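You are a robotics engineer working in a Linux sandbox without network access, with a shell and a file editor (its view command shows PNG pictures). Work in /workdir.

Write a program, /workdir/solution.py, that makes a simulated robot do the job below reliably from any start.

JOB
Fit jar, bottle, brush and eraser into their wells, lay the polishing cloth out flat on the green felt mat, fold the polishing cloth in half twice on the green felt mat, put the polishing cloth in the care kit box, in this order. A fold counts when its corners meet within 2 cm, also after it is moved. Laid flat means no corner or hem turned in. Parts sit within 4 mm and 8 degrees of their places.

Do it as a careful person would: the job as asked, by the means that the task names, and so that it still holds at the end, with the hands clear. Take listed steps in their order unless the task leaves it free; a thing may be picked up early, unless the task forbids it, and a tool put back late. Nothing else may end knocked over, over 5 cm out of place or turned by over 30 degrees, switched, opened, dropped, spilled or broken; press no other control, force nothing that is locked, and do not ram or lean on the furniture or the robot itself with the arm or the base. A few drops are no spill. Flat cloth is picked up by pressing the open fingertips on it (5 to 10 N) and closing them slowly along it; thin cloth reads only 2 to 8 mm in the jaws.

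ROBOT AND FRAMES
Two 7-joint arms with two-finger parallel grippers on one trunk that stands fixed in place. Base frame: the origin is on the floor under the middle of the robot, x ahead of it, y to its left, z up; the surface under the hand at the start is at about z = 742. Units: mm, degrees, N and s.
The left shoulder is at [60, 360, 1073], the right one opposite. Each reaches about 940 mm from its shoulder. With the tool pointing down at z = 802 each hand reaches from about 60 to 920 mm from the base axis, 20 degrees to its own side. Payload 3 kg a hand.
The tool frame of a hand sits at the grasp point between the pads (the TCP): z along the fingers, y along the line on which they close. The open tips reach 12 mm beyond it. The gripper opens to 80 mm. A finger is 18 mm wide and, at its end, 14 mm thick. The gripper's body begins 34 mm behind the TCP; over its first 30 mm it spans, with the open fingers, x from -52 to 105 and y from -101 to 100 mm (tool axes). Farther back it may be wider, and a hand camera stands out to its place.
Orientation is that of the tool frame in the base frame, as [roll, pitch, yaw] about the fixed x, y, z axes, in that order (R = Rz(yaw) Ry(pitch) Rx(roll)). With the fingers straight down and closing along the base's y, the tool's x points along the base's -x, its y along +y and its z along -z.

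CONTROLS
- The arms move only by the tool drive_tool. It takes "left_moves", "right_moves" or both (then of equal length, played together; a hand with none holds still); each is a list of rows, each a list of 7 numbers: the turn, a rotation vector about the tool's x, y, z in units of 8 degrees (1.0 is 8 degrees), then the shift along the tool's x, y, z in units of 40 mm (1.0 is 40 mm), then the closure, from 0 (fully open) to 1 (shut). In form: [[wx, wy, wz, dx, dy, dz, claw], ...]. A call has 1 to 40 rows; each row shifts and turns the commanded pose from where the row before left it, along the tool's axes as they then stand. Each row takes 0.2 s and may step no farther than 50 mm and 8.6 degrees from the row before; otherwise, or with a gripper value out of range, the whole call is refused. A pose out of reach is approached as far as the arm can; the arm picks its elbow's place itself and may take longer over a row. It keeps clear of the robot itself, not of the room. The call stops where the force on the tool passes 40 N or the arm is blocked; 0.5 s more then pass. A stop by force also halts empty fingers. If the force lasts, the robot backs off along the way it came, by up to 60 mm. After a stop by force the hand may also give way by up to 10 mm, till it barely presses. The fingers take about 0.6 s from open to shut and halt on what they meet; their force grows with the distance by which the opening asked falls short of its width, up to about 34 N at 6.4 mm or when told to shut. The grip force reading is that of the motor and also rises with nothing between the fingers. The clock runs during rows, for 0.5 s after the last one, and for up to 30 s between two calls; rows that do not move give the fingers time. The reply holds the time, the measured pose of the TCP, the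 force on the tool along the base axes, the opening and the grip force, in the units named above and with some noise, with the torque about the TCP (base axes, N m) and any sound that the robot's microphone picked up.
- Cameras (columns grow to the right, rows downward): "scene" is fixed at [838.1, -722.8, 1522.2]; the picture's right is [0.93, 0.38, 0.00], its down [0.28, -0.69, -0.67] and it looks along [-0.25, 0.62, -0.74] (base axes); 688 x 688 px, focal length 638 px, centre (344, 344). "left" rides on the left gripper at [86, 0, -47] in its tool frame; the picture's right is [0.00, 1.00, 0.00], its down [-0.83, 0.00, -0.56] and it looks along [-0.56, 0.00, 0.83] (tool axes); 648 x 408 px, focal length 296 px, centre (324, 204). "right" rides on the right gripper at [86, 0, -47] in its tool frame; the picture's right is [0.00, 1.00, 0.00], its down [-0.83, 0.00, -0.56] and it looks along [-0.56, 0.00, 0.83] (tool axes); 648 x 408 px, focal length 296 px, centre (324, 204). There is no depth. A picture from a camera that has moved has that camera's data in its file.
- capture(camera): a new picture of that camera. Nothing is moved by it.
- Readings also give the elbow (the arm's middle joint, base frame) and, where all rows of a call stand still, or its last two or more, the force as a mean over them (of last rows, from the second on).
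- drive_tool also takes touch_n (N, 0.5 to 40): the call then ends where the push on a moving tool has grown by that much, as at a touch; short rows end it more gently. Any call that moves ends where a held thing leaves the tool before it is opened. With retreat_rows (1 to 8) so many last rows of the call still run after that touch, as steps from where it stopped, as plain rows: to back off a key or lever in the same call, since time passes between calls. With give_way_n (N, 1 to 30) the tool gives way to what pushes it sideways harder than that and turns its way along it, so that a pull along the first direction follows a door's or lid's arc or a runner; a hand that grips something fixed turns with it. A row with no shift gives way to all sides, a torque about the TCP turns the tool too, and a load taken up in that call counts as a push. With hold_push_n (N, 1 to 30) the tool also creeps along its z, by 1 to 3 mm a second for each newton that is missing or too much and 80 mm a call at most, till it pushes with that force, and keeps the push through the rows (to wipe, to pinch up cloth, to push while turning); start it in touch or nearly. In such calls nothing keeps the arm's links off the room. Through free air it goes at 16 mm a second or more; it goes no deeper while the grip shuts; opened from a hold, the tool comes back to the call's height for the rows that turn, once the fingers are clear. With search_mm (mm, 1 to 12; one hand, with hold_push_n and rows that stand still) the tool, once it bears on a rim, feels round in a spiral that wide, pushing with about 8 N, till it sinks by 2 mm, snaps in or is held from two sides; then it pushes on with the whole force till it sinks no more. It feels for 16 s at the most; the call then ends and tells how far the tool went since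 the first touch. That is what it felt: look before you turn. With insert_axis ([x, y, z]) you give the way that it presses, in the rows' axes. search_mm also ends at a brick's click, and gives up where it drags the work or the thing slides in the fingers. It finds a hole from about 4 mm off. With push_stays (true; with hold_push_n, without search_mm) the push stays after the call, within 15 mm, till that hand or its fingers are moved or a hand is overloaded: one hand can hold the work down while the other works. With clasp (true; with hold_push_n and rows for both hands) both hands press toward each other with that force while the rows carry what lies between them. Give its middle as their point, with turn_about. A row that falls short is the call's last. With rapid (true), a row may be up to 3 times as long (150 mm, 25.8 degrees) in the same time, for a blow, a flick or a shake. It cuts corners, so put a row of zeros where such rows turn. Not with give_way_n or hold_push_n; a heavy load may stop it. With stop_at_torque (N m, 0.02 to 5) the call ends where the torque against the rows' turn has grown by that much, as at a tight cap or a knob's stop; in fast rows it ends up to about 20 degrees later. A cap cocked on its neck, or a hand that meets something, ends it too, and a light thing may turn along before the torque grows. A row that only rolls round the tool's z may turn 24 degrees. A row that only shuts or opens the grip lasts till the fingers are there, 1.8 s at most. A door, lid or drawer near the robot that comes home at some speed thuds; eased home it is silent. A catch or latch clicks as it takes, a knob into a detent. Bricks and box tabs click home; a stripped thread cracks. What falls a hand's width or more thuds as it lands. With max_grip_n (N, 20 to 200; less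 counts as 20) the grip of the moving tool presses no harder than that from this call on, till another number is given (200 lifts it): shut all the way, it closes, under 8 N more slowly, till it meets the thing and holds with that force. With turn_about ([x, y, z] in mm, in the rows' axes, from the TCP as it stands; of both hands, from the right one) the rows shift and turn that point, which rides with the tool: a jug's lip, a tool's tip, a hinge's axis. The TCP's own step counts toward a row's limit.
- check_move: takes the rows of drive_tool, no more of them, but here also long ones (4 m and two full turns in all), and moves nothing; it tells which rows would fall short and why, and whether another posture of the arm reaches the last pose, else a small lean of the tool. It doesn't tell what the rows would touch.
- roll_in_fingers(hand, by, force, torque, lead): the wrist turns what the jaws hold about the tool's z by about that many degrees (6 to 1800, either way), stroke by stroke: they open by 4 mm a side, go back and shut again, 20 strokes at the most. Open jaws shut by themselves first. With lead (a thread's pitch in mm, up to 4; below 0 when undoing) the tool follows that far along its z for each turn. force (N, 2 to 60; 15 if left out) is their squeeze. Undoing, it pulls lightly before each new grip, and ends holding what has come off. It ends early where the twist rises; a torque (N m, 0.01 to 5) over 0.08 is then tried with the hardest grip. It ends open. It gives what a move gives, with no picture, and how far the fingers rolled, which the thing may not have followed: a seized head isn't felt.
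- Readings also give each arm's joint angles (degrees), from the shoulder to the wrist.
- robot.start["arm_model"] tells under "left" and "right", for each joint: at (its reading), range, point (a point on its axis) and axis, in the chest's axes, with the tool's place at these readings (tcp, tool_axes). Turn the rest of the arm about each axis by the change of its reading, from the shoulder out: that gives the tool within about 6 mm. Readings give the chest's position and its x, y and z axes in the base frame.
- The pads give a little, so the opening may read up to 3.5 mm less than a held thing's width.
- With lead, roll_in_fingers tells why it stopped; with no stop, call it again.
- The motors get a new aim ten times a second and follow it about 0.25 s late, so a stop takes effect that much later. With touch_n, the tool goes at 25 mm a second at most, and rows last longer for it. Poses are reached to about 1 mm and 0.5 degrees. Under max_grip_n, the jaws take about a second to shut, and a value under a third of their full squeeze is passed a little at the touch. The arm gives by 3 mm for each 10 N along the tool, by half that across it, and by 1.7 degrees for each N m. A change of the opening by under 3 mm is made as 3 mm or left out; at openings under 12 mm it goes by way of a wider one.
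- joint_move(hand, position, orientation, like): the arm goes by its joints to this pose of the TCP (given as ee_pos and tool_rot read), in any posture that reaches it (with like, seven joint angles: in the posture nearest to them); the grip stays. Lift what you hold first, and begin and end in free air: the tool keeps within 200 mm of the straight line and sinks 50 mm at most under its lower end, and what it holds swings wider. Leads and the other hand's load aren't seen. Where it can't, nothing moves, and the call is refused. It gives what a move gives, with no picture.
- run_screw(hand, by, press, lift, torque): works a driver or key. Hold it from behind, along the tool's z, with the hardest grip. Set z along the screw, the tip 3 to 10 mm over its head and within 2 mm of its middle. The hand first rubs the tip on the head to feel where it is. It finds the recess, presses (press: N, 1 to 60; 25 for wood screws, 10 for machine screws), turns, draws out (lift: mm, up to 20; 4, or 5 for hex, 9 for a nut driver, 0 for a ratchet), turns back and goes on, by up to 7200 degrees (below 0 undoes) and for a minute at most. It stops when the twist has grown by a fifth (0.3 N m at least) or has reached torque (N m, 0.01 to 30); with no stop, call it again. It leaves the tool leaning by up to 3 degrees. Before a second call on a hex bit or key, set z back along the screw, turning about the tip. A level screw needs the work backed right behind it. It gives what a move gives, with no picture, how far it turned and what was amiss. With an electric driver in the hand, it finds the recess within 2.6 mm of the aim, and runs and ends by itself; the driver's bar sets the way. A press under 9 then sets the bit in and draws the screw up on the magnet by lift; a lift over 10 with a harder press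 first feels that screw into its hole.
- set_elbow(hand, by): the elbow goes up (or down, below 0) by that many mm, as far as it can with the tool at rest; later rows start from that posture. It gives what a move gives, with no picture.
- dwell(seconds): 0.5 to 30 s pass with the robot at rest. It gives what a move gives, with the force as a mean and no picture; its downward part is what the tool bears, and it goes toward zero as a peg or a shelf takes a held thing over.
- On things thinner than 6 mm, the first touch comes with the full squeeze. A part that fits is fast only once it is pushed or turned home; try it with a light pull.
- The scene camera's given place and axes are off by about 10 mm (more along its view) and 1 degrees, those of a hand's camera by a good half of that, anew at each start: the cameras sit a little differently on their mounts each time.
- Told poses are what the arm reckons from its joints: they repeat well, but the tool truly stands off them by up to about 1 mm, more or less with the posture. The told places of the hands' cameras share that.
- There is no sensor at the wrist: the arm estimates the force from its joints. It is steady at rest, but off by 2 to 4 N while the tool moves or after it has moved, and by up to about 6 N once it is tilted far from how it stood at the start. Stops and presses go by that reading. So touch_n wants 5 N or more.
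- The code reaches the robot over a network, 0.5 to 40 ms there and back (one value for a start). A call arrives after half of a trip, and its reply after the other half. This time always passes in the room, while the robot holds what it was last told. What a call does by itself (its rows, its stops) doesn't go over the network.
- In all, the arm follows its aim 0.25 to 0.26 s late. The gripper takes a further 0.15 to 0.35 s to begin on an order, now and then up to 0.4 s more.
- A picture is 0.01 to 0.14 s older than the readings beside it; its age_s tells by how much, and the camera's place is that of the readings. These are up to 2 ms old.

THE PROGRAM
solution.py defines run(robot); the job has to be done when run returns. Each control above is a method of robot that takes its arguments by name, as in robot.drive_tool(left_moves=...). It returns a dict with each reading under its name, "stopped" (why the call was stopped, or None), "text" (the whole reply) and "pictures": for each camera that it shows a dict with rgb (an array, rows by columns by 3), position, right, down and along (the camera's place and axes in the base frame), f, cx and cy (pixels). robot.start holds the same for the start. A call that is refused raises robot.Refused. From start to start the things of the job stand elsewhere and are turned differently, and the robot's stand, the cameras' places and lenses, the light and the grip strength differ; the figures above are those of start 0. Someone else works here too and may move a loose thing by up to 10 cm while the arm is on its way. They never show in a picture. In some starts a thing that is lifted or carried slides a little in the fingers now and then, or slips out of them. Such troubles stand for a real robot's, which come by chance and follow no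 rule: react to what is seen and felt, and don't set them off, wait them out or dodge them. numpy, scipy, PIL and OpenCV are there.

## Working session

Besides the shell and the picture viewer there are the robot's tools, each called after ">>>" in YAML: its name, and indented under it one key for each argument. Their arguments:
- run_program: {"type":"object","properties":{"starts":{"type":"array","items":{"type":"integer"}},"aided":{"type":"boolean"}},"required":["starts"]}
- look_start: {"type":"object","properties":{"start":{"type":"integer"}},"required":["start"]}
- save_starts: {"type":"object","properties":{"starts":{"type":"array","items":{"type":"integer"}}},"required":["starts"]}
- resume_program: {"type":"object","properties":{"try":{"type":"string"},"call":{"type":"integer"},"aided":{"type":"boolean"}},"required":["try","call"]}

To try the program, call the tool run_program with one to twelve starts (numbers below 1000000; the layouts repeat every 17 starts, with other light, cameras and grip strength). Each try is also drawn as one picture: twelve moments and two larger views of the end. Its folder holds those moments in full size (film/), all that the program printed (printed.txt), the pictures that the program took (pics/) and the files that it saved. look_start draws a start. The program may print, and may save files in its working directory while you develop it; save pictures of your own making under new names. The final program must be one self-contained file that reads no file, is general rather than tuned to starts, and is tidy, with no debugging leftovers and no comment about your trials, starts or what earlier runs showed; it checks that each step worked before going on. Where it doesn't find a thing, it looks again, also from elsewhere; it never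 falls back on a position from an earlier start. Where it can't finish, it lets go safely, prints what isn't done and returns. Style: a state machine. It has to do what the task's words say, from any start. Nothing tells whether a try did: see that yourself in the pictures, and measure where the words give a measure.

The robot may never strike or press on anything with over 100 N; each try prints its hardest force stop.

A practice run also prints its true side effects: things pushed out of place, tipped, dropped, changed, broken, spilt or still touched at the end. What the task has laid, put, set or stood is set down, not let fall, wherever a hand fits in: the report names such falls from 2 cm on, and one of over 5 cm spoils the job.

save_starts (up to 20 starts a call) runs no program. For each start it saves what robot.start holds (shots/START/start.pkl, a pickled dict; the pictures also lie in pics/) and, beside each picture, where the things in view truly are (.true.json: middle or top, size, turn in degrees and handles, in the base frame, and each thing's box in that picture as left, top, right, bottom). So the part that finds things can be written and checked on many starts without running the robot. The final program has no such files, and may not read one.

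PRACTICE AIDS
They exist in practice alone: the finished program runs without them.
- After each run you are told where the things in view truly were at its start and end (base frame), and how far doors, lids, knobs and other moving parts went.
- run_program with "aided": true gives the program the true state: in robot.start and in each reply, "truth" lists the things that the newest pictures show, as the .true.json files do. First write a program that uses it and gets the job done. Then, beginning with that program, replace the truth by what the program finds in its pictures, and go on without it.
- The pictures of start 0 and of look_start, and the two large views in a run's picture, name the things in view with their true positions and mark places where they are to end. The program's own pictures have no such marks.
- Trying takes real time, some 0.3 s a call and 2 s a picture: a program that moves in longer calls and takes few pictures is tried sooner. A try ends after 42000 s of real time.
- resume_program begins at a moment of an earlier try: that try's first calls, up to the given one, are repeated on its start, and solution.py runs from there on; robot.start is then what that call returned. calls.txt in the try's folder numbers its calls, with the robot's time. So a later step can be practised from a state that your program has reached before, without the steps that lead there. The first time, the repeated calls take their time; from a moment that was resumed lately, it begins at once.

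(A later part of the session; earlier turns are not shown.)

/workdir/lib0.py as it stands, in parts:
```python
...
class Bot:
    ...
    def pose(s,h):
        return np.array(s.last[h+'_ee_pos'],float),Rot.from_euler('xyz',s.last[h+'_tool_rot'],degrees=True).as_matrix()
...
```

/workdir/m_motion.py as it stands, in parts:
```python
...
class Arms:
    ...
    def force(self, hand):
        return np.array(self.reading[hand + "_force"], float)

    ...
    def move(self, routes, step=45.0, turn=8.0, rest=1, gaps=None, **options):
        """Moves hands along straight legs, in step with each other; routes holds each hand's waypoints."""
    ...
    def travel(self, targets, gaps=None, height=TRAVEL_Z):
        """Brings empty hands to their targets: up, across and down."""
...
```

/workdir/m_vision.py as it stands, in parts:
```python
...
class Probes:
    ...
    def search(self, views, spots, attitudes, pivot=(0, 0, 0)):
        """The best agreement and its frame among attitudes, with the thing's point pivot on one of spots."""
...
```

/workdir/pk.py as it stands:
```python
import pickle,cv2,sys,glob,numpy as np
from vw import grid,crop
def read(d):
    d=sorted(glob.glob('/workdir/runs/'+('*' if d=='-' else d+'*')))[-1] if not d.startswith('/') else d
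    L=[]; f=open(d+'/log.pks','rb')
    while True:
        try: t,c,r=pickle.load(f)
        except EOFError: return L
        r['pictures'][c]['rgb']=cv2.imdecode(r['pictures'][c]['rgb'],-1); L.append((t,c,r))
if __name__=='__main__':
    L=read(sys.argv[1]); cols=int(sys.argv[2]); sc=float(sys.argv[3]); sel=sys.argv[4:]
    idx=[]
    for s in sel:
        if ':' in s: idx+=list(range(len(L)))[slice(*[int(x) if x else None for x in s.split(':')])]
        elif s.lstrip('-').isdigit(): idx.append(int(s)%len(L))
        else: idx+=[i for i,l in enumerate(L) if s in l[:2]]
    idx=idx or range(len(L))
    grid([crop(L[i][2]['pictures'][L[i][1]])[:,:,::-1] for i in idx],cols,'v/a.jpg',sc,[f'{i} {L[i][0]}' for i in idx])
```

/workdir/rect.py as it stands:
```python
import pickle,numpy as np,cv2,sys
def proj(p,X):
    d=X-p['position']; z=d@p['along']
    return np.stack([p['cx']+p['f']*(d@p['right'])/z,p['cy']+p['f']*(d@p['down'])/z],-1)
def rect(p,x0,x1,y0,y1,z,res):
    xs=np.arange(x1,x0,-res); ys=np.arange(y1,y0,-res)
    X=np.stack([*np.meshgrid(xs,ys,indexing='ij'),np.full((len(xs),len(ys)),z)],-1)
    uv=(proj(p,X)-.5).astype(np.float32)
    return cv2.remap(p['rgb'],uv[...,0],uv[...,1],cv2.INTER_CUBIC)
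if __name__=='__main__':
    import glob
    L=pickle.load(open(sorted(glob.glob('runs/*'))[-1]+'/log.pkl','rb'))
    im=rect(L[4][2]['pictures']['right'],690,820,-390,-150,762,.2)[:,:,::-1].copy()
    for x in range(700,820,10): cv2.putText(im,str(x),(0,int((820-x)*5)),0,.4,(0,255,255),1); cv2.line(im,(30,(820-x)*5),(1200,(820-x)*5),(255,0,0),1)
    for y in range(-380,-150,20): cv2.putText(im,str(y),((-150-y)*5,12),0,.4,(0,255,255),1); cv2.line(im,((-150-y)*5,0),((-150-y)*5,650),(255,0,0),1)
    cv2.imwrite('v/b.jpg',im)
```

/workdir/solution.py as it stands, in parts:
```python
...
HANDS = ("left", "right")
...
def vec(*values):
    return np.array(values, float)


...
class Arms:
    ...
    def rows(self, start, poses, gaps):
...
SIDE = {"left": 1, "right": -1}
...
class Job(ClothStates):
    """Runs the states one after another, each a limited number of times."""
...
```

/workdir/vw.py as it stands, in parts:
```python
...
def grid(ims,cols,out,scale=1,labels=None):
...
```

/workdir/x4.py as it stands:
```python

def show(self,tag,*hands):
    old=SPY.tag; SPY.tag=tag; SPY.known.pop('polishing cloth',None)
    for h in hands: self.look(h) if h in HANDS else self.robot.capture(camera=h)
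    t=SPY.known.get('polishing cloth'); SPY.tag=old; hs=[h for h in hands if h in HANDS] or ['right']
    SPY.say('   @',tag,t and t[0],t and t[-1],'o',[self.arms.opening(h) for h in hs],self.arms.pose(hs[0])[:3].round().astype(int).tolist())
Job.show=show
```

View /workdir/v/a.jpg

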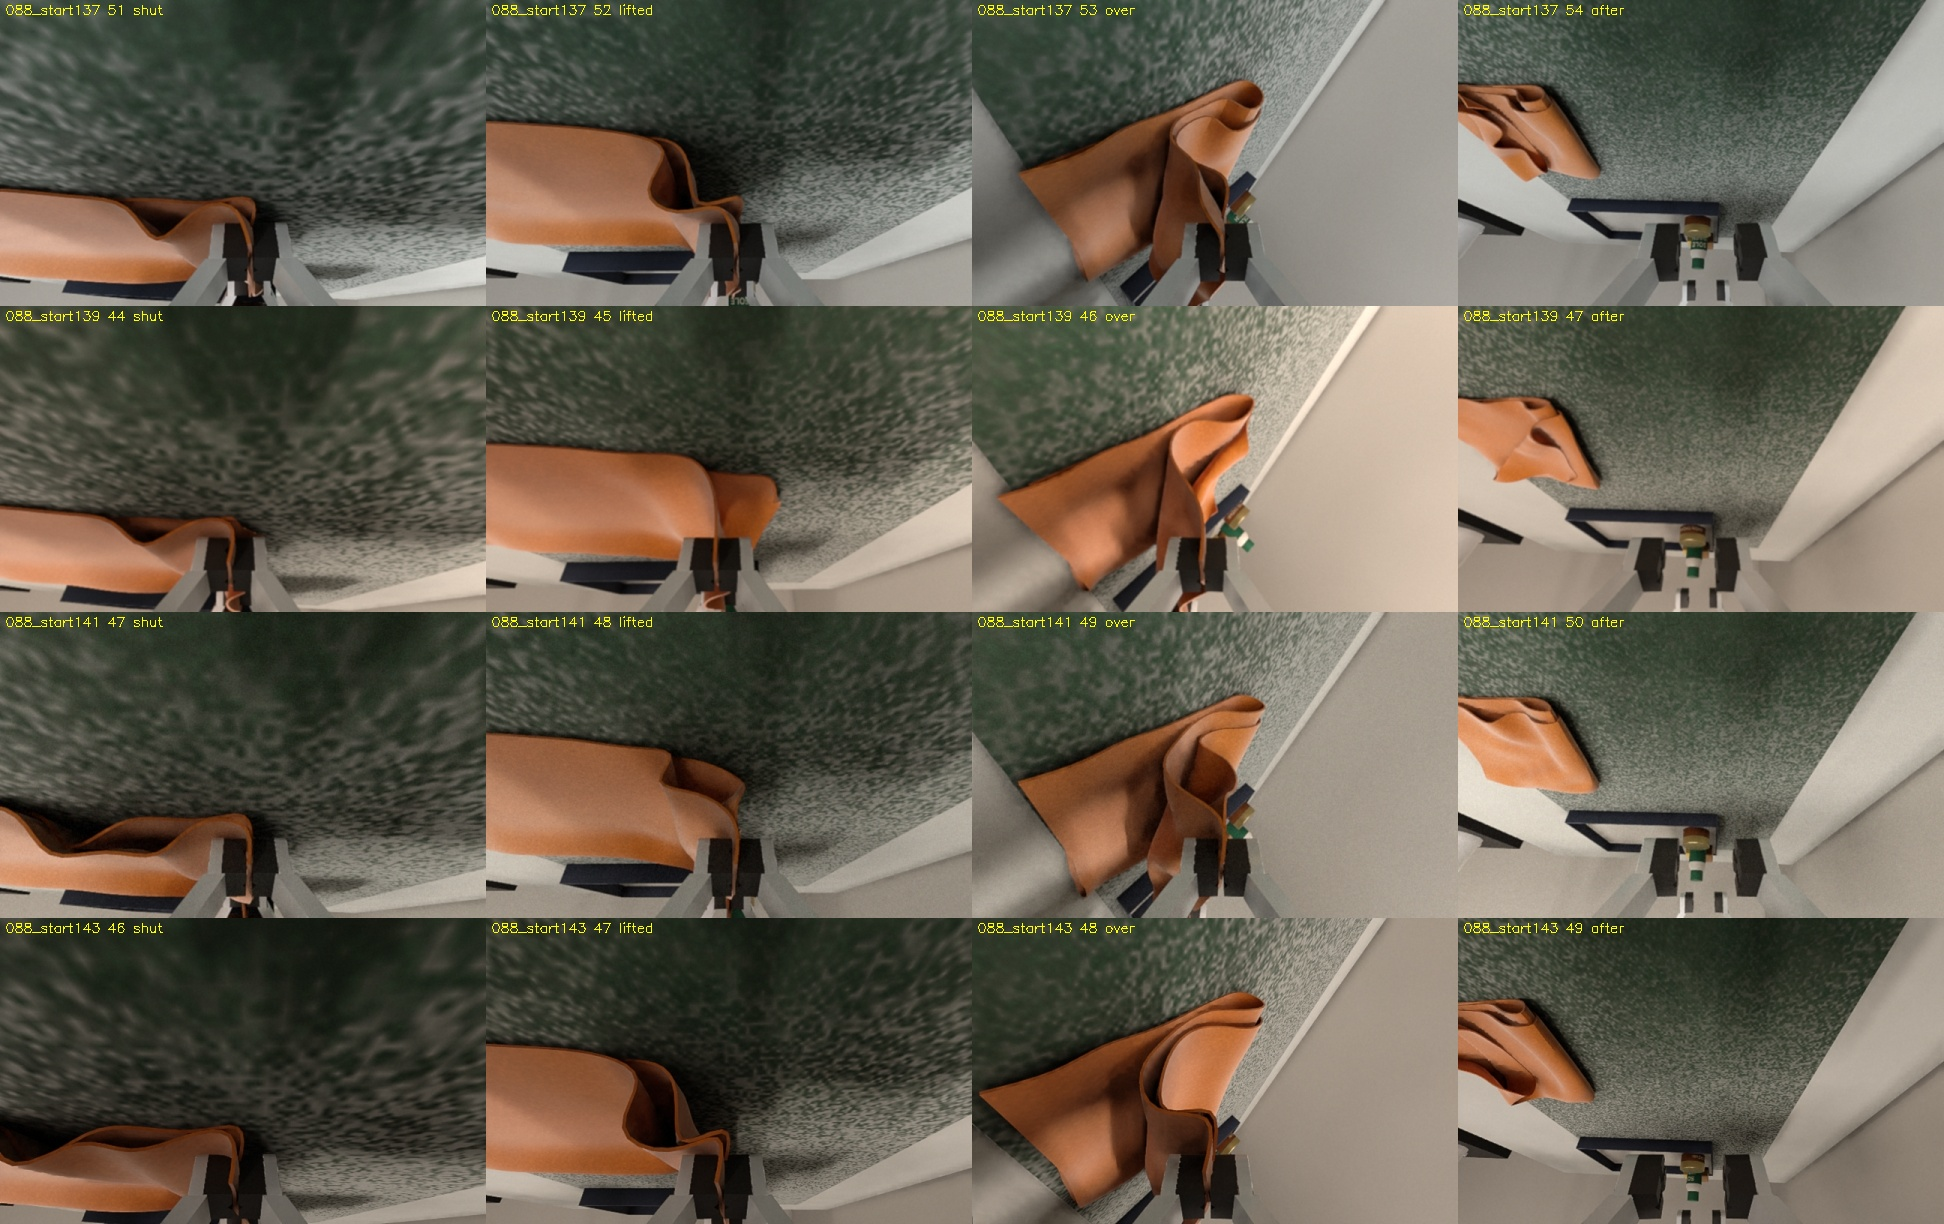

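```bash
cd /workdir; awk '/== fold_twice/{p=1} /== place_packet/{p=0} p' runs/088_start139/trace.txt | cut -c1-330; cat x6.py; grep -n "HAND_BODY\|def finger_points" -A6 m_plan.py | head -50; python3 - <<'E'
from pk import read
print([(i,x[0],x[1]) for i,x in enumerate(read('087_start126'))])
E
```

```text
== fold_twice  (after call 182)
#183 t=248.1 real 2 n=1   | l [429.8, 419.7, 999.3] [-179.5, -0.3, -179.9] F[-1.5, 1.6, 0.5] o80.0 g0 | r [623.0, 36.6, 1030.1] [-179.9, -20.3, -161.9] F[-0.1, -0.5, 1.0] o80.0 g0
#184 t=251.4 real 8 n=13   | l [789.9, 126.1, 890.4] [-177.0, 19.6, 88.5] F[-0.6, -0.5, 0.0] o45.1 g0 | r [782.6, -79.0, 890.5] [177.4, 20.1, -91.9] F[0.4, 1.1, 0.9] o45.1 g0
#185 pic 42 left fold_twice
     truth care kit box [616, -270, 746]
     truth care kit box [655, -270, 755]
#186 pic 43 right fold_twice
     truth care kit box [616, -270, 746]
     truth care kit box [655, -270, 755]
#187 t=253.1 real 4 n=5   | l [789.2, 76.6, 787.0] [-177.3, 19.6, 88.4] F[-1.6, 1.3, -1.5] o45.1 g0 | r [784.6, -29.4, 787.5] [177.1, 20.0, -91.9] F[0.1, 0.9, 1.2] o45.1 g0
#188 t=254.0 real 4 n=2   | l [788.5, 76.8, 761.4] [-177.3, 19.7, 88.4] F[-1.4, 1.4, 2.0] o45.1 g0 | r [784.8, -29.7, 762.4] [177.1, 20.1, -91.9] F[0.2, 1.5, 1.8] o45.1 g0
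#189 t=255.3 real 13 n=4   | l [789.2, 76.2, 758.0] [-177.3, 19.7, 88.4] F[0.1, 1.1, 3.4] o45.1 g0 | r [785.5, -29.5, 758.0] [177.5, 20.0, -91.9] F[-4.1, -0.7, 9.0] o44.2 g0
#190 t=257.0 real 22 n=6 {'max_grip_n': 200}  | l [776.5, 76.2, 758.5] [-177.4, 19.7, 88.0] F[1.3, 1.1, 4.8] o15.9 g2 | r [771.6, -29.1, 758.1] [177.1, 20.2, -91.9] F[2.6, 2.2, 5.4] o15.2 g1
#191 t=258.1 real 13 n=3   | l [773.1, 76.5, 759.1] [-177.2, 19.6, 88.1] F[1.6, -0.3, 0.6] o15.4 g0 | r [768.9, -28.4, 759.4] [176.9, 20.1, -91.9] F[0.7, 0.9, 1.9] o15.0 g0
#192 t=260.3 real 31 n=1 {'max_grip_n': 20}  | l [772.8, 76.5, 759.1] [-177.1, 19.7, 88.1] F[0.1, -0.6, 1.3] o2.1 g19 | r [768.6, -28.6, 759.6] [176.9, 20.1, -91.9] F[-0.6, 1.6, 4.3] o3.5 g19
#193 pic 44 left shut
     truth polishing cloth [[505, 99, 743], [773, 78, 744], [774, 94, 760], [495, 100, 743]] 0.48 774.0
     truth care kit box [616, -270, 746]
     truth care kit box [655, -270, 755]
   @ shut [[505, 99, 743], [773, 78, 744], [774, 94, 760], [495, 100, 743]] 774.0 o [2.1] [773, 76, 759]
#194 t=261.7 real 19 n=4   | l [757.0, 77.0, 795.1] [179.8, 19.8, 88.2] F[-2.1, -1.0, 0.6] o2.1 g19 | r [753.4, -28.6, 795.9] [180.0, 20.0, -91.8] F[-0.1, 2.2, 0.2] o3.5 g18
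#195 pic 45 left lifted
     truth polishing cloth [[505, 99, 743], [790, 57, 756], [758, 95, 796], [495, 100, 742]] 0.48 810.0
     truth care kit box [616, -270, 746]
     truth care kit box [655, -270, 755]
   @ lifted [[505, 99, 743], [790, 57, 756], [758, 95, 796], [495, 100, 742]] 810.0 o [2.1] [757, 77, 795]
#196 t=267.5 real 83 n=18   | l [538.2, 82.5, 811.0] [129.8, 19.6, 88.3] F[1.1, 1.4, -1.1] o2.1 g19 | r [534.3, -21.4, 811.2] [-130.1, 20.1, -91.8] F[0.6, 1.2, -0.7] o3.5 g18
#197 pic 46 left over
     truth polishing cloth [[505, 99, 743], [622, -16, 779], [534, 100, 809], [496, 100, 743]] 0.27 823.0
     truth care kit box [616, -270, 746]
     truth care kit box [655, -270, 755]
   @ over [[505, 99, 743], [622, -16, 779], [534, 100, 809], [496, 100, 743]] 823.0 o [2.1] [538, 82, 811]
#198 t=268.7 real 13 n=1   | l [538.2, 82.5, 811.0] [129.8, 19.6, 88.3] F[1.0, 1.3, -1.0] o23.9 g0 | r [534.3, -21.4, 811.2] [-130.1, 20.1, -91.8] F[0.6, 1.1, -0.7] o24.4 g0
#199 t=270.0 real 13 n=4   | l [498.5, 84.2, 845.4] [129.9, 19.6, 88.4] F[0.5, -0.5, -3.6] o23.9 g0 | r [494.2, -20.4, 845.5] [-130.1, 20.1, -91.8] F[0.0, 0.5, -1.0] o24.4 g0
#200 t=272.8 real 7 n=7   | l [790.2, 125.8, 890.6] [-177.0, 19.9, 88.3] F[-1.4, -1.1, 1.7] o23.9 g0 | r [783.1, -79.8, 890.1] [176.8, 20.3, -91.9] F[0.4, 0.5, 0.7] o24.4 g0
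#201 pic 47 left after
     truth polishing cloth [[505, 99, 743], [602, -15, 771], [504, 112, 745], [496, 100, 744]] 0.27 771.0
     truth care kit box [616, -270, 746]
     truth care kit box [655, -270, 755]
   @ after [[505, 99, 743], [602, -15, 771], [504, 112, 745], [496, 100, 744]] 771.0 o [23.9] [790, 126, 891]
   cpu 0.4

INSIDE,OUTSIDE,SCOOP_N,TILT=36,9,8,3.0
OVER=((15,795,0),(60,830,12),(115,845,28),(170,835,42),(205,820,50),(228,811,50))
def fold_twice(self):
    arms=self.arms; cloth=self.see_cloth()
    if cloth.centre[0]>655:
        self.slide_cloth(vec(*cloth.centre,90+cloth.yaw),vec(645,0,90)); cloth=self.see_cloth()
    near,_,far_right,far=cloth.corners(cloth.yaw)
    point,facing=cloth.edge(cloth.yaw)
    yaw=bearing(far-near); out=heading(yaw); inward=heading(yaw-90)
    length=(point-cloth.edge(cloth.yaw+180)[0])@out
    hem={h:far+inward*i+out*((point-far)@out) for h,i in zip(HANDS,(20,124))}
    note('length',length,hem,yaw,facing)
    def at(h,gap,z=MAT_Z+45,way=0,lean=None):
        return vec(*(hem[h]-out*(INSIDE-gap/2+way)),z,yaw-90*SIDE[h],20,SIDE[h]*(-TILT if lean is None else lean))
    gap=INSIDE+OUTSIDE
    note([reach_margin(h,touching(at(h,gap))) for h in HANDS])
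    apart={h:at_height(at(h,gap,way=60),TRAVEL_Z)-vec(*heading(at(h,gap)[3])*50,0,0,0,0) for h in HANDS}
    arms.travel(apart,dict.fromkeys(HANDS,gap))
    arms.move({h:[at(h,gap)] for h in HANDS},step=30)
    pressed=self.bear_down({h:raised(at(h,gap),0) for h in HANDS},SCOOP_N)
    self.show('pressed','left','right')
    for _ in range(6):
        now=max(arms.opening(h) for h in HANDS)
        if now<19: break
        gaps=np.linspace(now,16,1+round((now-16)/5))[1:]
        if arms.play({h:[at(h,g,pressed[h][2]) for g in gaps] for h in HANDS},dict.fromkeys(HANDS,gaps),max_grip_n=200):
            arms.move({h:[at(h,arms.opening(h),pressed[h][2])] for h in HANDS},gaps={h:arms.opening(h) for h in HANDS})
    self.show('gathered','left','right')
    arms.move({h:[raised(touching(at(h,12)),0)] for h in HANDS},step=4)
    self.shut_on_cloth(HANDS)
    self.show('shut','left','right')
    for k,rows in enumerate((OVER[:3],OVER[3:])):
        arms.move({h:[at(h,0,z,way,lean) for way,z,lean in rows] for h in HANDS},step=18,rest=k)
        self.show(('up','over')[k],'left','scene')
    arms.set_gap(dict.fromkeys(HANDS,24))
    self.show('open','left')
    away=vec(*out*-40,35,0,0,0)
    arms.move({h:[arms.aim[h]+away] for h in HANDS},step=15,rest=0)
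    self.show('away','left','scene')
    arms.move({h:[vec(*arms.aim[h][:2]+SIDE[h]*vec(0,50),TRAVEL_Z,*apart[h][3:])] for h in HANDS},rest=0)
    self.show('after','left')
    self.cloth.centre=self.cloth.centre-out*70
    self.see_cloth(MAT_Z+6)
    return None
ClothStates.fold_twice=fold_twice
10:HAND_BODY = np.vstack([lattice((-22, 0, 22), np.linspace(-101, 101, 17), (-34, -55, -80)),
11-                       lattice((-52, -37), np.linspace(-20, 20, 4), (-34, -70)),
12-                       lattice(np.linspace(40, 105, 6), np.linspace(-22, 22, 5), (-34,)),
13-                       lattice((-50, 0, 50), (-50, 0, 50), (-110, -160, -210))])
14-
15-
16:def finger_points(gap):
17-    half = np.vstack([lattice((-9, 0, 9), (gap / 2, gap / 2 + 14), (TIP_LENGTH, 0)),
18-                      lattice((-11, 11), (gap / 2 + 20,), (-14,)), lattice((-13, 13), (gap / 2 + 32,), (-30,))])
19-    return np.vstack([half, half * (1, -1, 1)])
20-
21-
22-@dataclass
--
62:    points = Frame.of_tool(pose)(np.vstack([HAND_BODY, finger_points(gap)]))
63-    return min(clearance(points, obstacles), points[:, 2].min() - MAT_Z)
64-
65-
66-def open_gap(part, grip):
67-    return min(FULL_OPENING, part.span(grip) + 22)
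68-
--
155:    body = np.vstack([HAND_BODY, finger_points(50), cargo])
156-    middle = (start + end) / 2
157-    best = None
158-    for detour in [(0, 0), *product((-180, -120, -60), (-120, 0, 120))]:
159-        via = middle + vec(*detour, 0, 0, 0, 0)
160-        legs = [np.linspace(a, b, 2 + int(np.linalg.norm((b - a) * (1, 1, 0, 4, 4, 4)) / 22))[:-1]
161-                for a, b in ((start, via), (via, end))]
[(0, 'fold_twice', 'right'), (1, 'fold_twice', 'right'), (2, 'fold_twice', 'right'), (3, 'pressed', 'left'), (4, 'pressed', 'right'), (5, 'gathered', 'left'), (6, 'gathered', 'right'), (7, 'shut', 'left'), (8, 'shut', 'right'), (9, 'up', 'left'), (10, 'up', 'scene'), (11, 'over', 'left'), (12, 'over', 'scene'), (13, 'open', 'left'), (14, 'away', 'left'), (15, 'away', 'scene'), (16, 'after', 'left'), (17, 'fold_twice', 'right')]
```

```bash
cd /workdir; python3 - <<'E'
from pk import read
from vw import grid
import cv2
L=read('087_start126')
ims=[];lab=[]
for i in (3,5,7,4,6,8):
    t,c,r=L[i]; im=r['pictures'][c]['rgb'][:,:,::-1][220:408,164:484]
    ims.append(cv2.resize(im,None,fx=2,fy=2,interpolation=cv2.INTER_CUBIC)); lab.append(t+' '+c)
grid(ims,3,'v/a.jpg',1,lab)
E
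```

```text
(no output)
```

View /workdir/v/a.jpg

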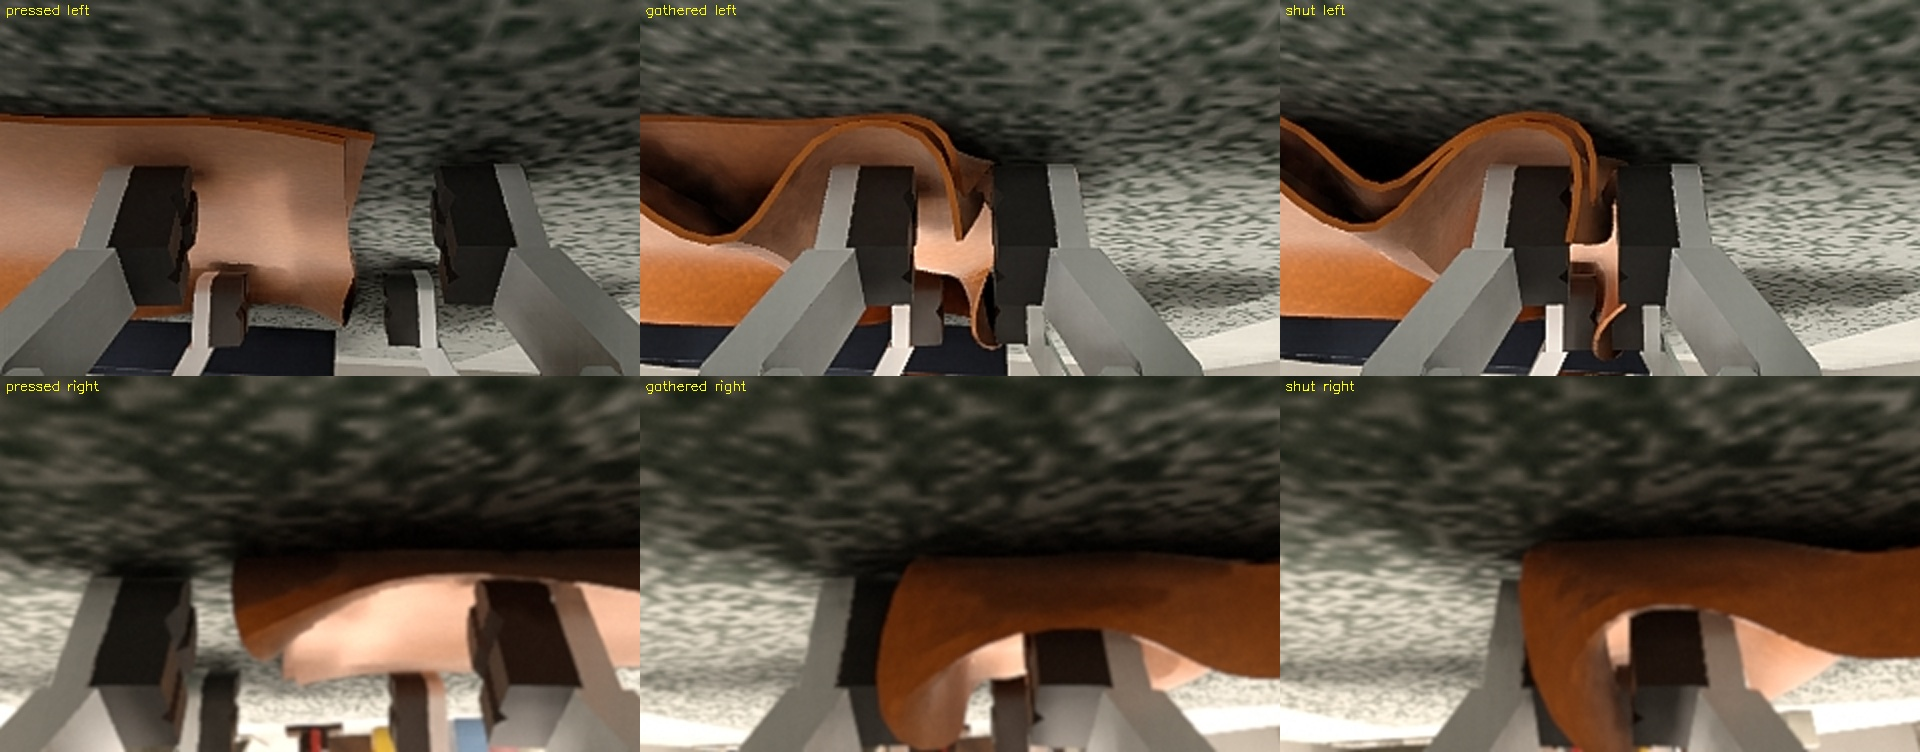

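```bash
cd /workdir; python3 - <<'E'
import glob,re,collections
tot=collections.Counter()
for d in sorted(glob.glob('runs/088*')):
    st='';out=[]
    for l in open(d+'/trace.txt'):
        if l.startswith('=='): st=l.split()[1]
        m=re.search(r' real (\d+)',l)
        if m: tot[st]+=int(m[1])/12
        if st=='fold_twice' and '| l' in l:
            m=re.search(r'\| l \[(.*?)\] \[(.*?)\] F\[(.*?)\] o([\d.]+)',l)
            z=float(m[1].split(',')[2])
            if z<763: out.append('z%.1f r%s F%s o%s'%(z,m[2].split(',')[0],m[3].split(',')[2],m[4]))
        if st=='fold_twice' and '@ shut' in l: out.append(str([c[2]-742 for c in eval(re.search(r'\[\[.*?\]\]',l)[0])][1:3]))
    print(d[-3:],' | '.join(out[:7]))
print({k:round(v) for k,v in tot.items()},sum(tot.values()))
E
```

```text
137 z760.0 r-176.9 F -0.4 o44.8 | z758.0 r-177.2 F 8.1 o44.3 | z758.5 r-177.7 F 8.7 o15.4 | z758.9 r-177.3 F 4.1 o14.9 | z758.9 r-177.1 F 4.4 o2.4 | [4, 17]
138 z761.8 r-176.9 F 1.9 o44.9 | z757.2 r-177.1 F 6.4 o44.9 | z757.7 r-177.0 F 4.1 o16.2 | z759.3 r-177.0 F 0.4 o14.9 | z759.8 r-177.0 F 1.2 o2.6 | [15, 20]
139 z761.4 r-177.3 F 2.0 o45.1 | z758.0 r-177.3 F 3.4 o45.1 | z758.5 r-177.4 F 4.8 o15.9 | z759.1 r-177.2 F 0.6 o15.4 | z759.1 r-177.1 F 1.3 o2.1 | [2, 18]
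140 z758.2 r-176.7 F 0.6 o44.8 | z757.4 r-177.1 F 11.1 o43.2 | z758.1 r-177.1 F 9.8 o16.4 | z759.0 r-176.6 F 1.8 o14.9 | z761.6 r-176.6 F 2.3 o2.9 | [10, 19]
141 z761.8 r-177.2 F -0.8 o44.8 | z758.0 r-177.3 F 4.0 o44.6 | z758.8 r-177.5 F 4.4 o15.6 | z759.1 r-177.1 F 0.7 o15.1 | z759.8 r-177.2 F 2.2 o2.5 | [8, 19]
142 z760.7 r-177.0 F -0.2 o45.0 | z757.9 r-177.2 F 4.4 o44.6 | z758.5 r-177.1 F 1.0 o14.6 | z757.9 r-177.4 F 6.0 o14.6 | z758.6 r-177.2 F 0.5 o14.6 | z759.6 r-177.1 F 4.0 o7.8 | [5, 18]
143 z758.7 r-176.7 F -0.6 o45.1 | z758.1 r-177.1 F 11.7 o44.2 | z758.5 r-176.9 F 7.6 o16.0 | z758.6 r-176.7 F 3.3 o15.7 | z759.3 r-176.9 F 2.9 o2.2 | [9, 18]
144 z762.3 r-176.9 F 1.0 o44.7 | z758.4 r-177.1 F 9.0 o44.4 | z759.1 r-177.1 F 6.5 o15.1 | z759.5 r-176.8 F 1.5 o14.5 | z760.2 r-176.9 F 1.8 o2.3 | [11, 19]
145 z760.2 r-177.2 F -0.3 o45.0 | z758.4 r-177.4 F 8.7 o44.6 | z759.1 r-177.4 F 7.4 o14.7 | z759.9 r-177.4 F 0.2 o17.1 | z761.9 r-177.5 F 4.6 o2.2 | [1, 12]
146 z759.6 r-176.7 F 0.3 o44.9 | z758.1 r-177.1 F 12.6 o43.0 | z758.9 r-177.0 F 1.9 o15.9 | z758.5 r-177.3 F 7.4 o15.5 | z759.0 r-177.1 F -0.7 o15.7 | z759.0 r-177.1 F 0.7 o2.5 | [10, 18]
147 z760.2 r-176.6 F -0.2 o44.5 | z758.7 r-177.2 F 9.5 o43.9 | z759.8 r-177.5 F 0.8 o15.0 | z759.3 r-177.1 F 7.2 o14.8 | z759.3 r-176.9 F 3.0 o15.0 | z759.7 r-177.0 F 3.7 o10.0 | z759.7 r-177.0 F 3.3 o10.0
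148 z761.6 r-176.9 F 1.8 o44.8 | z758.4 r-177.2 F 8.1 o44.5 | z759.5 r-177.5 F 0.7 o14.4 | z759.2 r-177.3 F 6.9 o14.2 | z759.2 r-177.0 F 2.1 o14.4 | z759.5 r-177.1 F 2.9 o2.1 | [1, 13]
{'survey': 45, 'take_part': 150, 'carry_part': 91, 'stand_part': 2, 'let_go': 39, 'inspect_part': 13, 'insert_part': 130, 'study_cloth': 76, 'smooth_cloth': 159, 'centre_cloth': 62, 'fold_once': 216, 'place_strip': 121, 'fold_twice': 245, 'place_packet': 133, 'take_packet': 172, 'stow_packet': 135, 'check_packet': 11, 'check_parts': 17} 1814.5
```

```bash
cd /workdir; cat build.py; cat > x9.py <<'E'

def probe(self):
    arms=self.arms
    for pl,pr in ((0,0),(0,22),(5,22),(10,22),(10,10),(20,20)):
        for space in (140,130,120,110,100,90):
            poses={'left':vec(770,60,850,-90,pl,0),'right':vec(770,60-space,850,90,pr,0)}
            mid={h:p+vec(0,SIDE[h]*60,0,0,0,0) for h,p in poses.items()}
            r=self.robot.check_move(**{h+'_moves':arms.rows(arms.aim[h],[mid[h],poses[h]],[45,45]) for h in HANDS})
            print(pl,pr,space,r['text'][:230].replace('\n',' '))
    return None
Job.survey=probe
E
EXTRA="x4.py x9.py" python3 build.py dev; tail -5 solution.py
```

```text
"""python3 build.py [dev [resume_run_dir [state]]]"""
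import sys,os
names=[n for n in('head','motion','things','plan','vision','fabric','job','cloth','main') if os.path.exists(f'/workdir/m_{n}.py')]
parts=[open(f'/workdir/m_{n}.py').read().strip('\n') for n in names]
src='\n\n\n'.join(parts)+'\n'
if len(sys.argv)>1:
    src+='\n\nRESUME=%r\nSTOP=%r\n'%(sys.argv[2:],os.environ.get('STOP',''))+open('/workdir/devjob.py').read()+''.join(open(f).read() for f in os.environ.get('EXTRA','').split())
open('/workdir/solution.py','w').write(src)
compile(src,'solution.py','exec'); print(len(src.split('\n')),'lines')
1828 lines
            mid={h:p+vec(0,SIDE[h]*60,0,0,0,0) for h,p in poses.items()}
            r=self.robot.check_move(**{h+'_moves':arms.rows(arms.aim[h],[mid[h],poses[h]],[45,45]) for h in HANDS})
            print(pl,pr,space,r['text'][:230].replace('\n',' '))
    return None
Job.survey=probe
```

>>> run_program:
  starts: [0]
  aided: true

```text
start 0: the program ran to its end; ended at 4 s after 38 calls; force stops 0; side effects: none; picture: runs/089_start0/film.png
truly, at the start (base frame, mm): shoe cream jar middle [779.0, 176.0, 763.0], turned 117.0 degrees; sole wash bottle middle [700.0, -105.0, 788.0], turned -44.0 degrees; polish brush middle [730.0, 13.0, 760.0], turned -164.0 degrees; suede eraser middle [550.0, 39.0, 758.0], turned -73.0 degrees; polishing cloth middle [722.0, 338.0, 753.0], its own corners [[606.0, 411.0, 744.0], [550.0, 291.0, 743.0], [836.0, 298.0, 743.0], [887.0, 401.0, 749.0]], 40% lying open; green felt mat top [710.0, 35.0, 742.0], turned 90.0 degrees; care kit box top [616.0, -270.0, 746.0], turned -90.0 degrees; care kit box middle [655.0, -270.0, 755.0], turned -90.0 degrees
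truly, at the end (base frame, mm): shoe cream jar middle [779.0, 176.0, 763.0], turned 117.0 degrees; sole wash bottle middle [700.0, -105.0, 788.0], turned -44.0 degrees; polish brush middle [730.0, 13.0, 760.0], turned -164.0 degrees; suede eraser middle [550.0, 39.0, 758.0], turned -73.0 degrees; polishing cloth middle [722.0, 338.0, 753.0], its own corners [[606.0, 411.0, 744.0], [550.0, 291.0, 743.0], [836.0, 298.0, 743.0], [887.0, 401.0, 749.0]], 40% lying open; green felt mat top [710.0, 35.0, 742.0], turned 90.0 degrees; care kit box top [616.0, -270.0, 746.0], turned -90.0 degrees; number one cube middle [580.0, 590.0, 754.0], turned -96.0 degrees; harbour style block middle [642.0, 595.0, 754.0], turned -87.0 degrees; dune style block middle [580.0, 680.0, 754.0], turned -90.0 degrees; care kit box middle [655.0, -270.0, 755.0], turned -90.0 degrees; number zero cube middle [642.0, 680.0, 754.0], turned -82.0 degrees
0 0 140 left hand would fall short: row 2 (row 2: the arm would meet the other arm; short by 11.0 mm and 0.0 degrees; another posture of the arm reaches the last pose)
0 0 130 every row is in reach
0 0 120 left hand would fall short: row 2 (row 2: the arm would meet the other arm; short by 21.0 mm and 0.0 degrees; another posture of the arm reaches the last pose)
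0 0 110 left hand would fall short: row 2 (row 2: the arm would meet the other arm; short by 11.0 mm and 0.0 degrees; another posture of the arm reaches the last pose)
0 0 100 left hand would fall short: row 2 (row 2: the arm would meet the other arm; short by 11.0 mm and 0.0 degrees; another posture of the arm reaches the last pose) right hand would fall short: row 2 (row 2: the arm would meet the othe
0 0 90 every row is in reach
0 22 140 every row is in reach
0 22 130 every row is in reach
0 22 120 every row is in reach
0 22 110 every row is in reach
0 22 100 every row is in reach
0 22 90 every row is in reach
5 22 140 every row is in reach
5 22 130 every row is in reach
5 22 120 every row is in reach
5 22 110 every row is in reach
5 22 100 every row is in reach
5 22 90 every row is in reach
10 22 140 every row is in reach
10 22 130 every row is in reach
10 22 120 every row is in reach
10 22 110 every row is in reach
10 22 100 every row is in reach
10 22 90 every row is in reach
10 10 140 every row is in reach
10 10 130 every row is in reach
10 10 120 every row is in reach
10 10 110 every row is in reach
10 10 100 every row is in reach
10 10 90 every row is in reach
20 20 140 every row is in reach
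20 20 130 every row is in reach
20 20 120 every row is in reach
20 20 110 every row is in reach
20 20 100 every row is in reach
20 20 90 every row is in reach
Not done: fit the jar, fit the bottle, fit the brush, fit the eraser, lay the cloth flat, fold it once, fold it a second time, put it in the box.
```

```bash
cd /workdir; cat > x9.py <<'E'

def probe(self):
    arms=self.arms
    for pl,pr in ((0,0),(0,22),(6,22),(12,22),(20,20)):
        poses={'left':vec(770,130,860,-90,pl,0),'right':vec(770,-90,860,90,pr,0)}
        arms.travel(poses,dict.fromkeys(HANDS,45))
        for space in range(170,79,-6):
            s=arms.move({h:[vec(770,20+SIDE[h]*space/2,*p[2:])] for h,p in poses.items()},step=6)
            got=arms.pose('left')[1]-arms.pose('right')[1]
            if s or got>space+3: break
        print(pl,pr,space,round(got),s,arms.force('left'),arms.reading['text'][:200].replace('\n',' ') if s else '')
        arms.move({h:[p] for h,p in poses.items()})
    return None
Job.survey=probe
E
EXTRA="x4.py x9.py" python3 build.py dev
```

```text
1831 lines
```

>>> run_program:
  starts: [0]
  aided: true

```text
start 0: the program ran to its end; ended at 106 s after 99 calls; force stops 0; side effects: none; picture: runs/090_start0/film.png
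truly, at the start (base frame, mm): shoe cream jar middle [779.0, 176.0, 763.0], turned 117.0 degrees; sole wash bottle middle [700.0, -105.0, 788.0], turned -44.0 degrees; polish brush middle [730.0, 13.0, 760.0], turned -164.0 degrees; suede eraser middle [550.0, 39.0, 758.0], turned -73.0 degrees; polishing cloth middle [722.0, 338.0, 753.0], its own corners [[606.0, 411.0, 744.0], [550.0, 291.0, 743.0], [836.0, 298.0, 743.0], [887.0, 401.0, 749.0]], 40% lying open; green felt mat top [710.0, 35.0, 742.0], turned 90.0 degrees; care kit box top [616.0, -270.0, 746.0], turned -90.0 degrees; care kit box middle [655.0, -270.0, 755.0], turned -90.0 degrees
truly, at the end (base frame, mm): shoe cream jar middle [779.0, 176.0, 763.0], turned 117.0 degrees; sole wash bottle middle [700.0, -105.0, 788.0], turned -44.0 degrees; polish brush middle [730.0, 13.0, 760.0], turned -164.0 degrees; suede eraser middle [550.0, 39.0, 758.0], turned -73.0 degrees; polishing cloth middle [722.0, 338.0, 753.0], its own corners [[606.0, 411.0, 744.0], [550.0, 291.0, 743.0], [836.0, 298.0, 743.0], [887.0, 401.0, 749.0]], 40% lying open; green felt mat top [710.0, 35.0, 742.0], turned 90.0 degrees; care kit box top [616.0, -270.0, 746.0], turned -90.0 degrees; number one cube middle [580.0, 590.0, 754.0], turned -96.0 degrees; harbour style block middle [642.0, 595.0, 754.0], turned -87.0 degrees; dune style block middle [580.0, 680.0, 754.0], turned -90.0 degrees; care kit box middle [655.0, -270.0, 755.0], turned -90.0 degrees; number zero cube middle [642.0, 680.0, 754.0], turned -82.0 degrees; meadow style block middle [704.0, 680.0, 754.0], turned -88.0 degrees
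0 0 98 104 None [0.  4.3 0.2] 
0 22 80 84 None [-0.1  2.9  2.5] 
6 22 80 80 None [-0.8 -0.5  0.1] 
12 22 80 80 None [ 0.5 -0.9  1.2] 
20 20 80 82 None [ 0.5 -0.7  0.9] 
Not done: fit the jar, fit the bottle, fit the brush, fit the eraser, lay the cloth flat, fold it once, fold it a second time, put it in the box.
```

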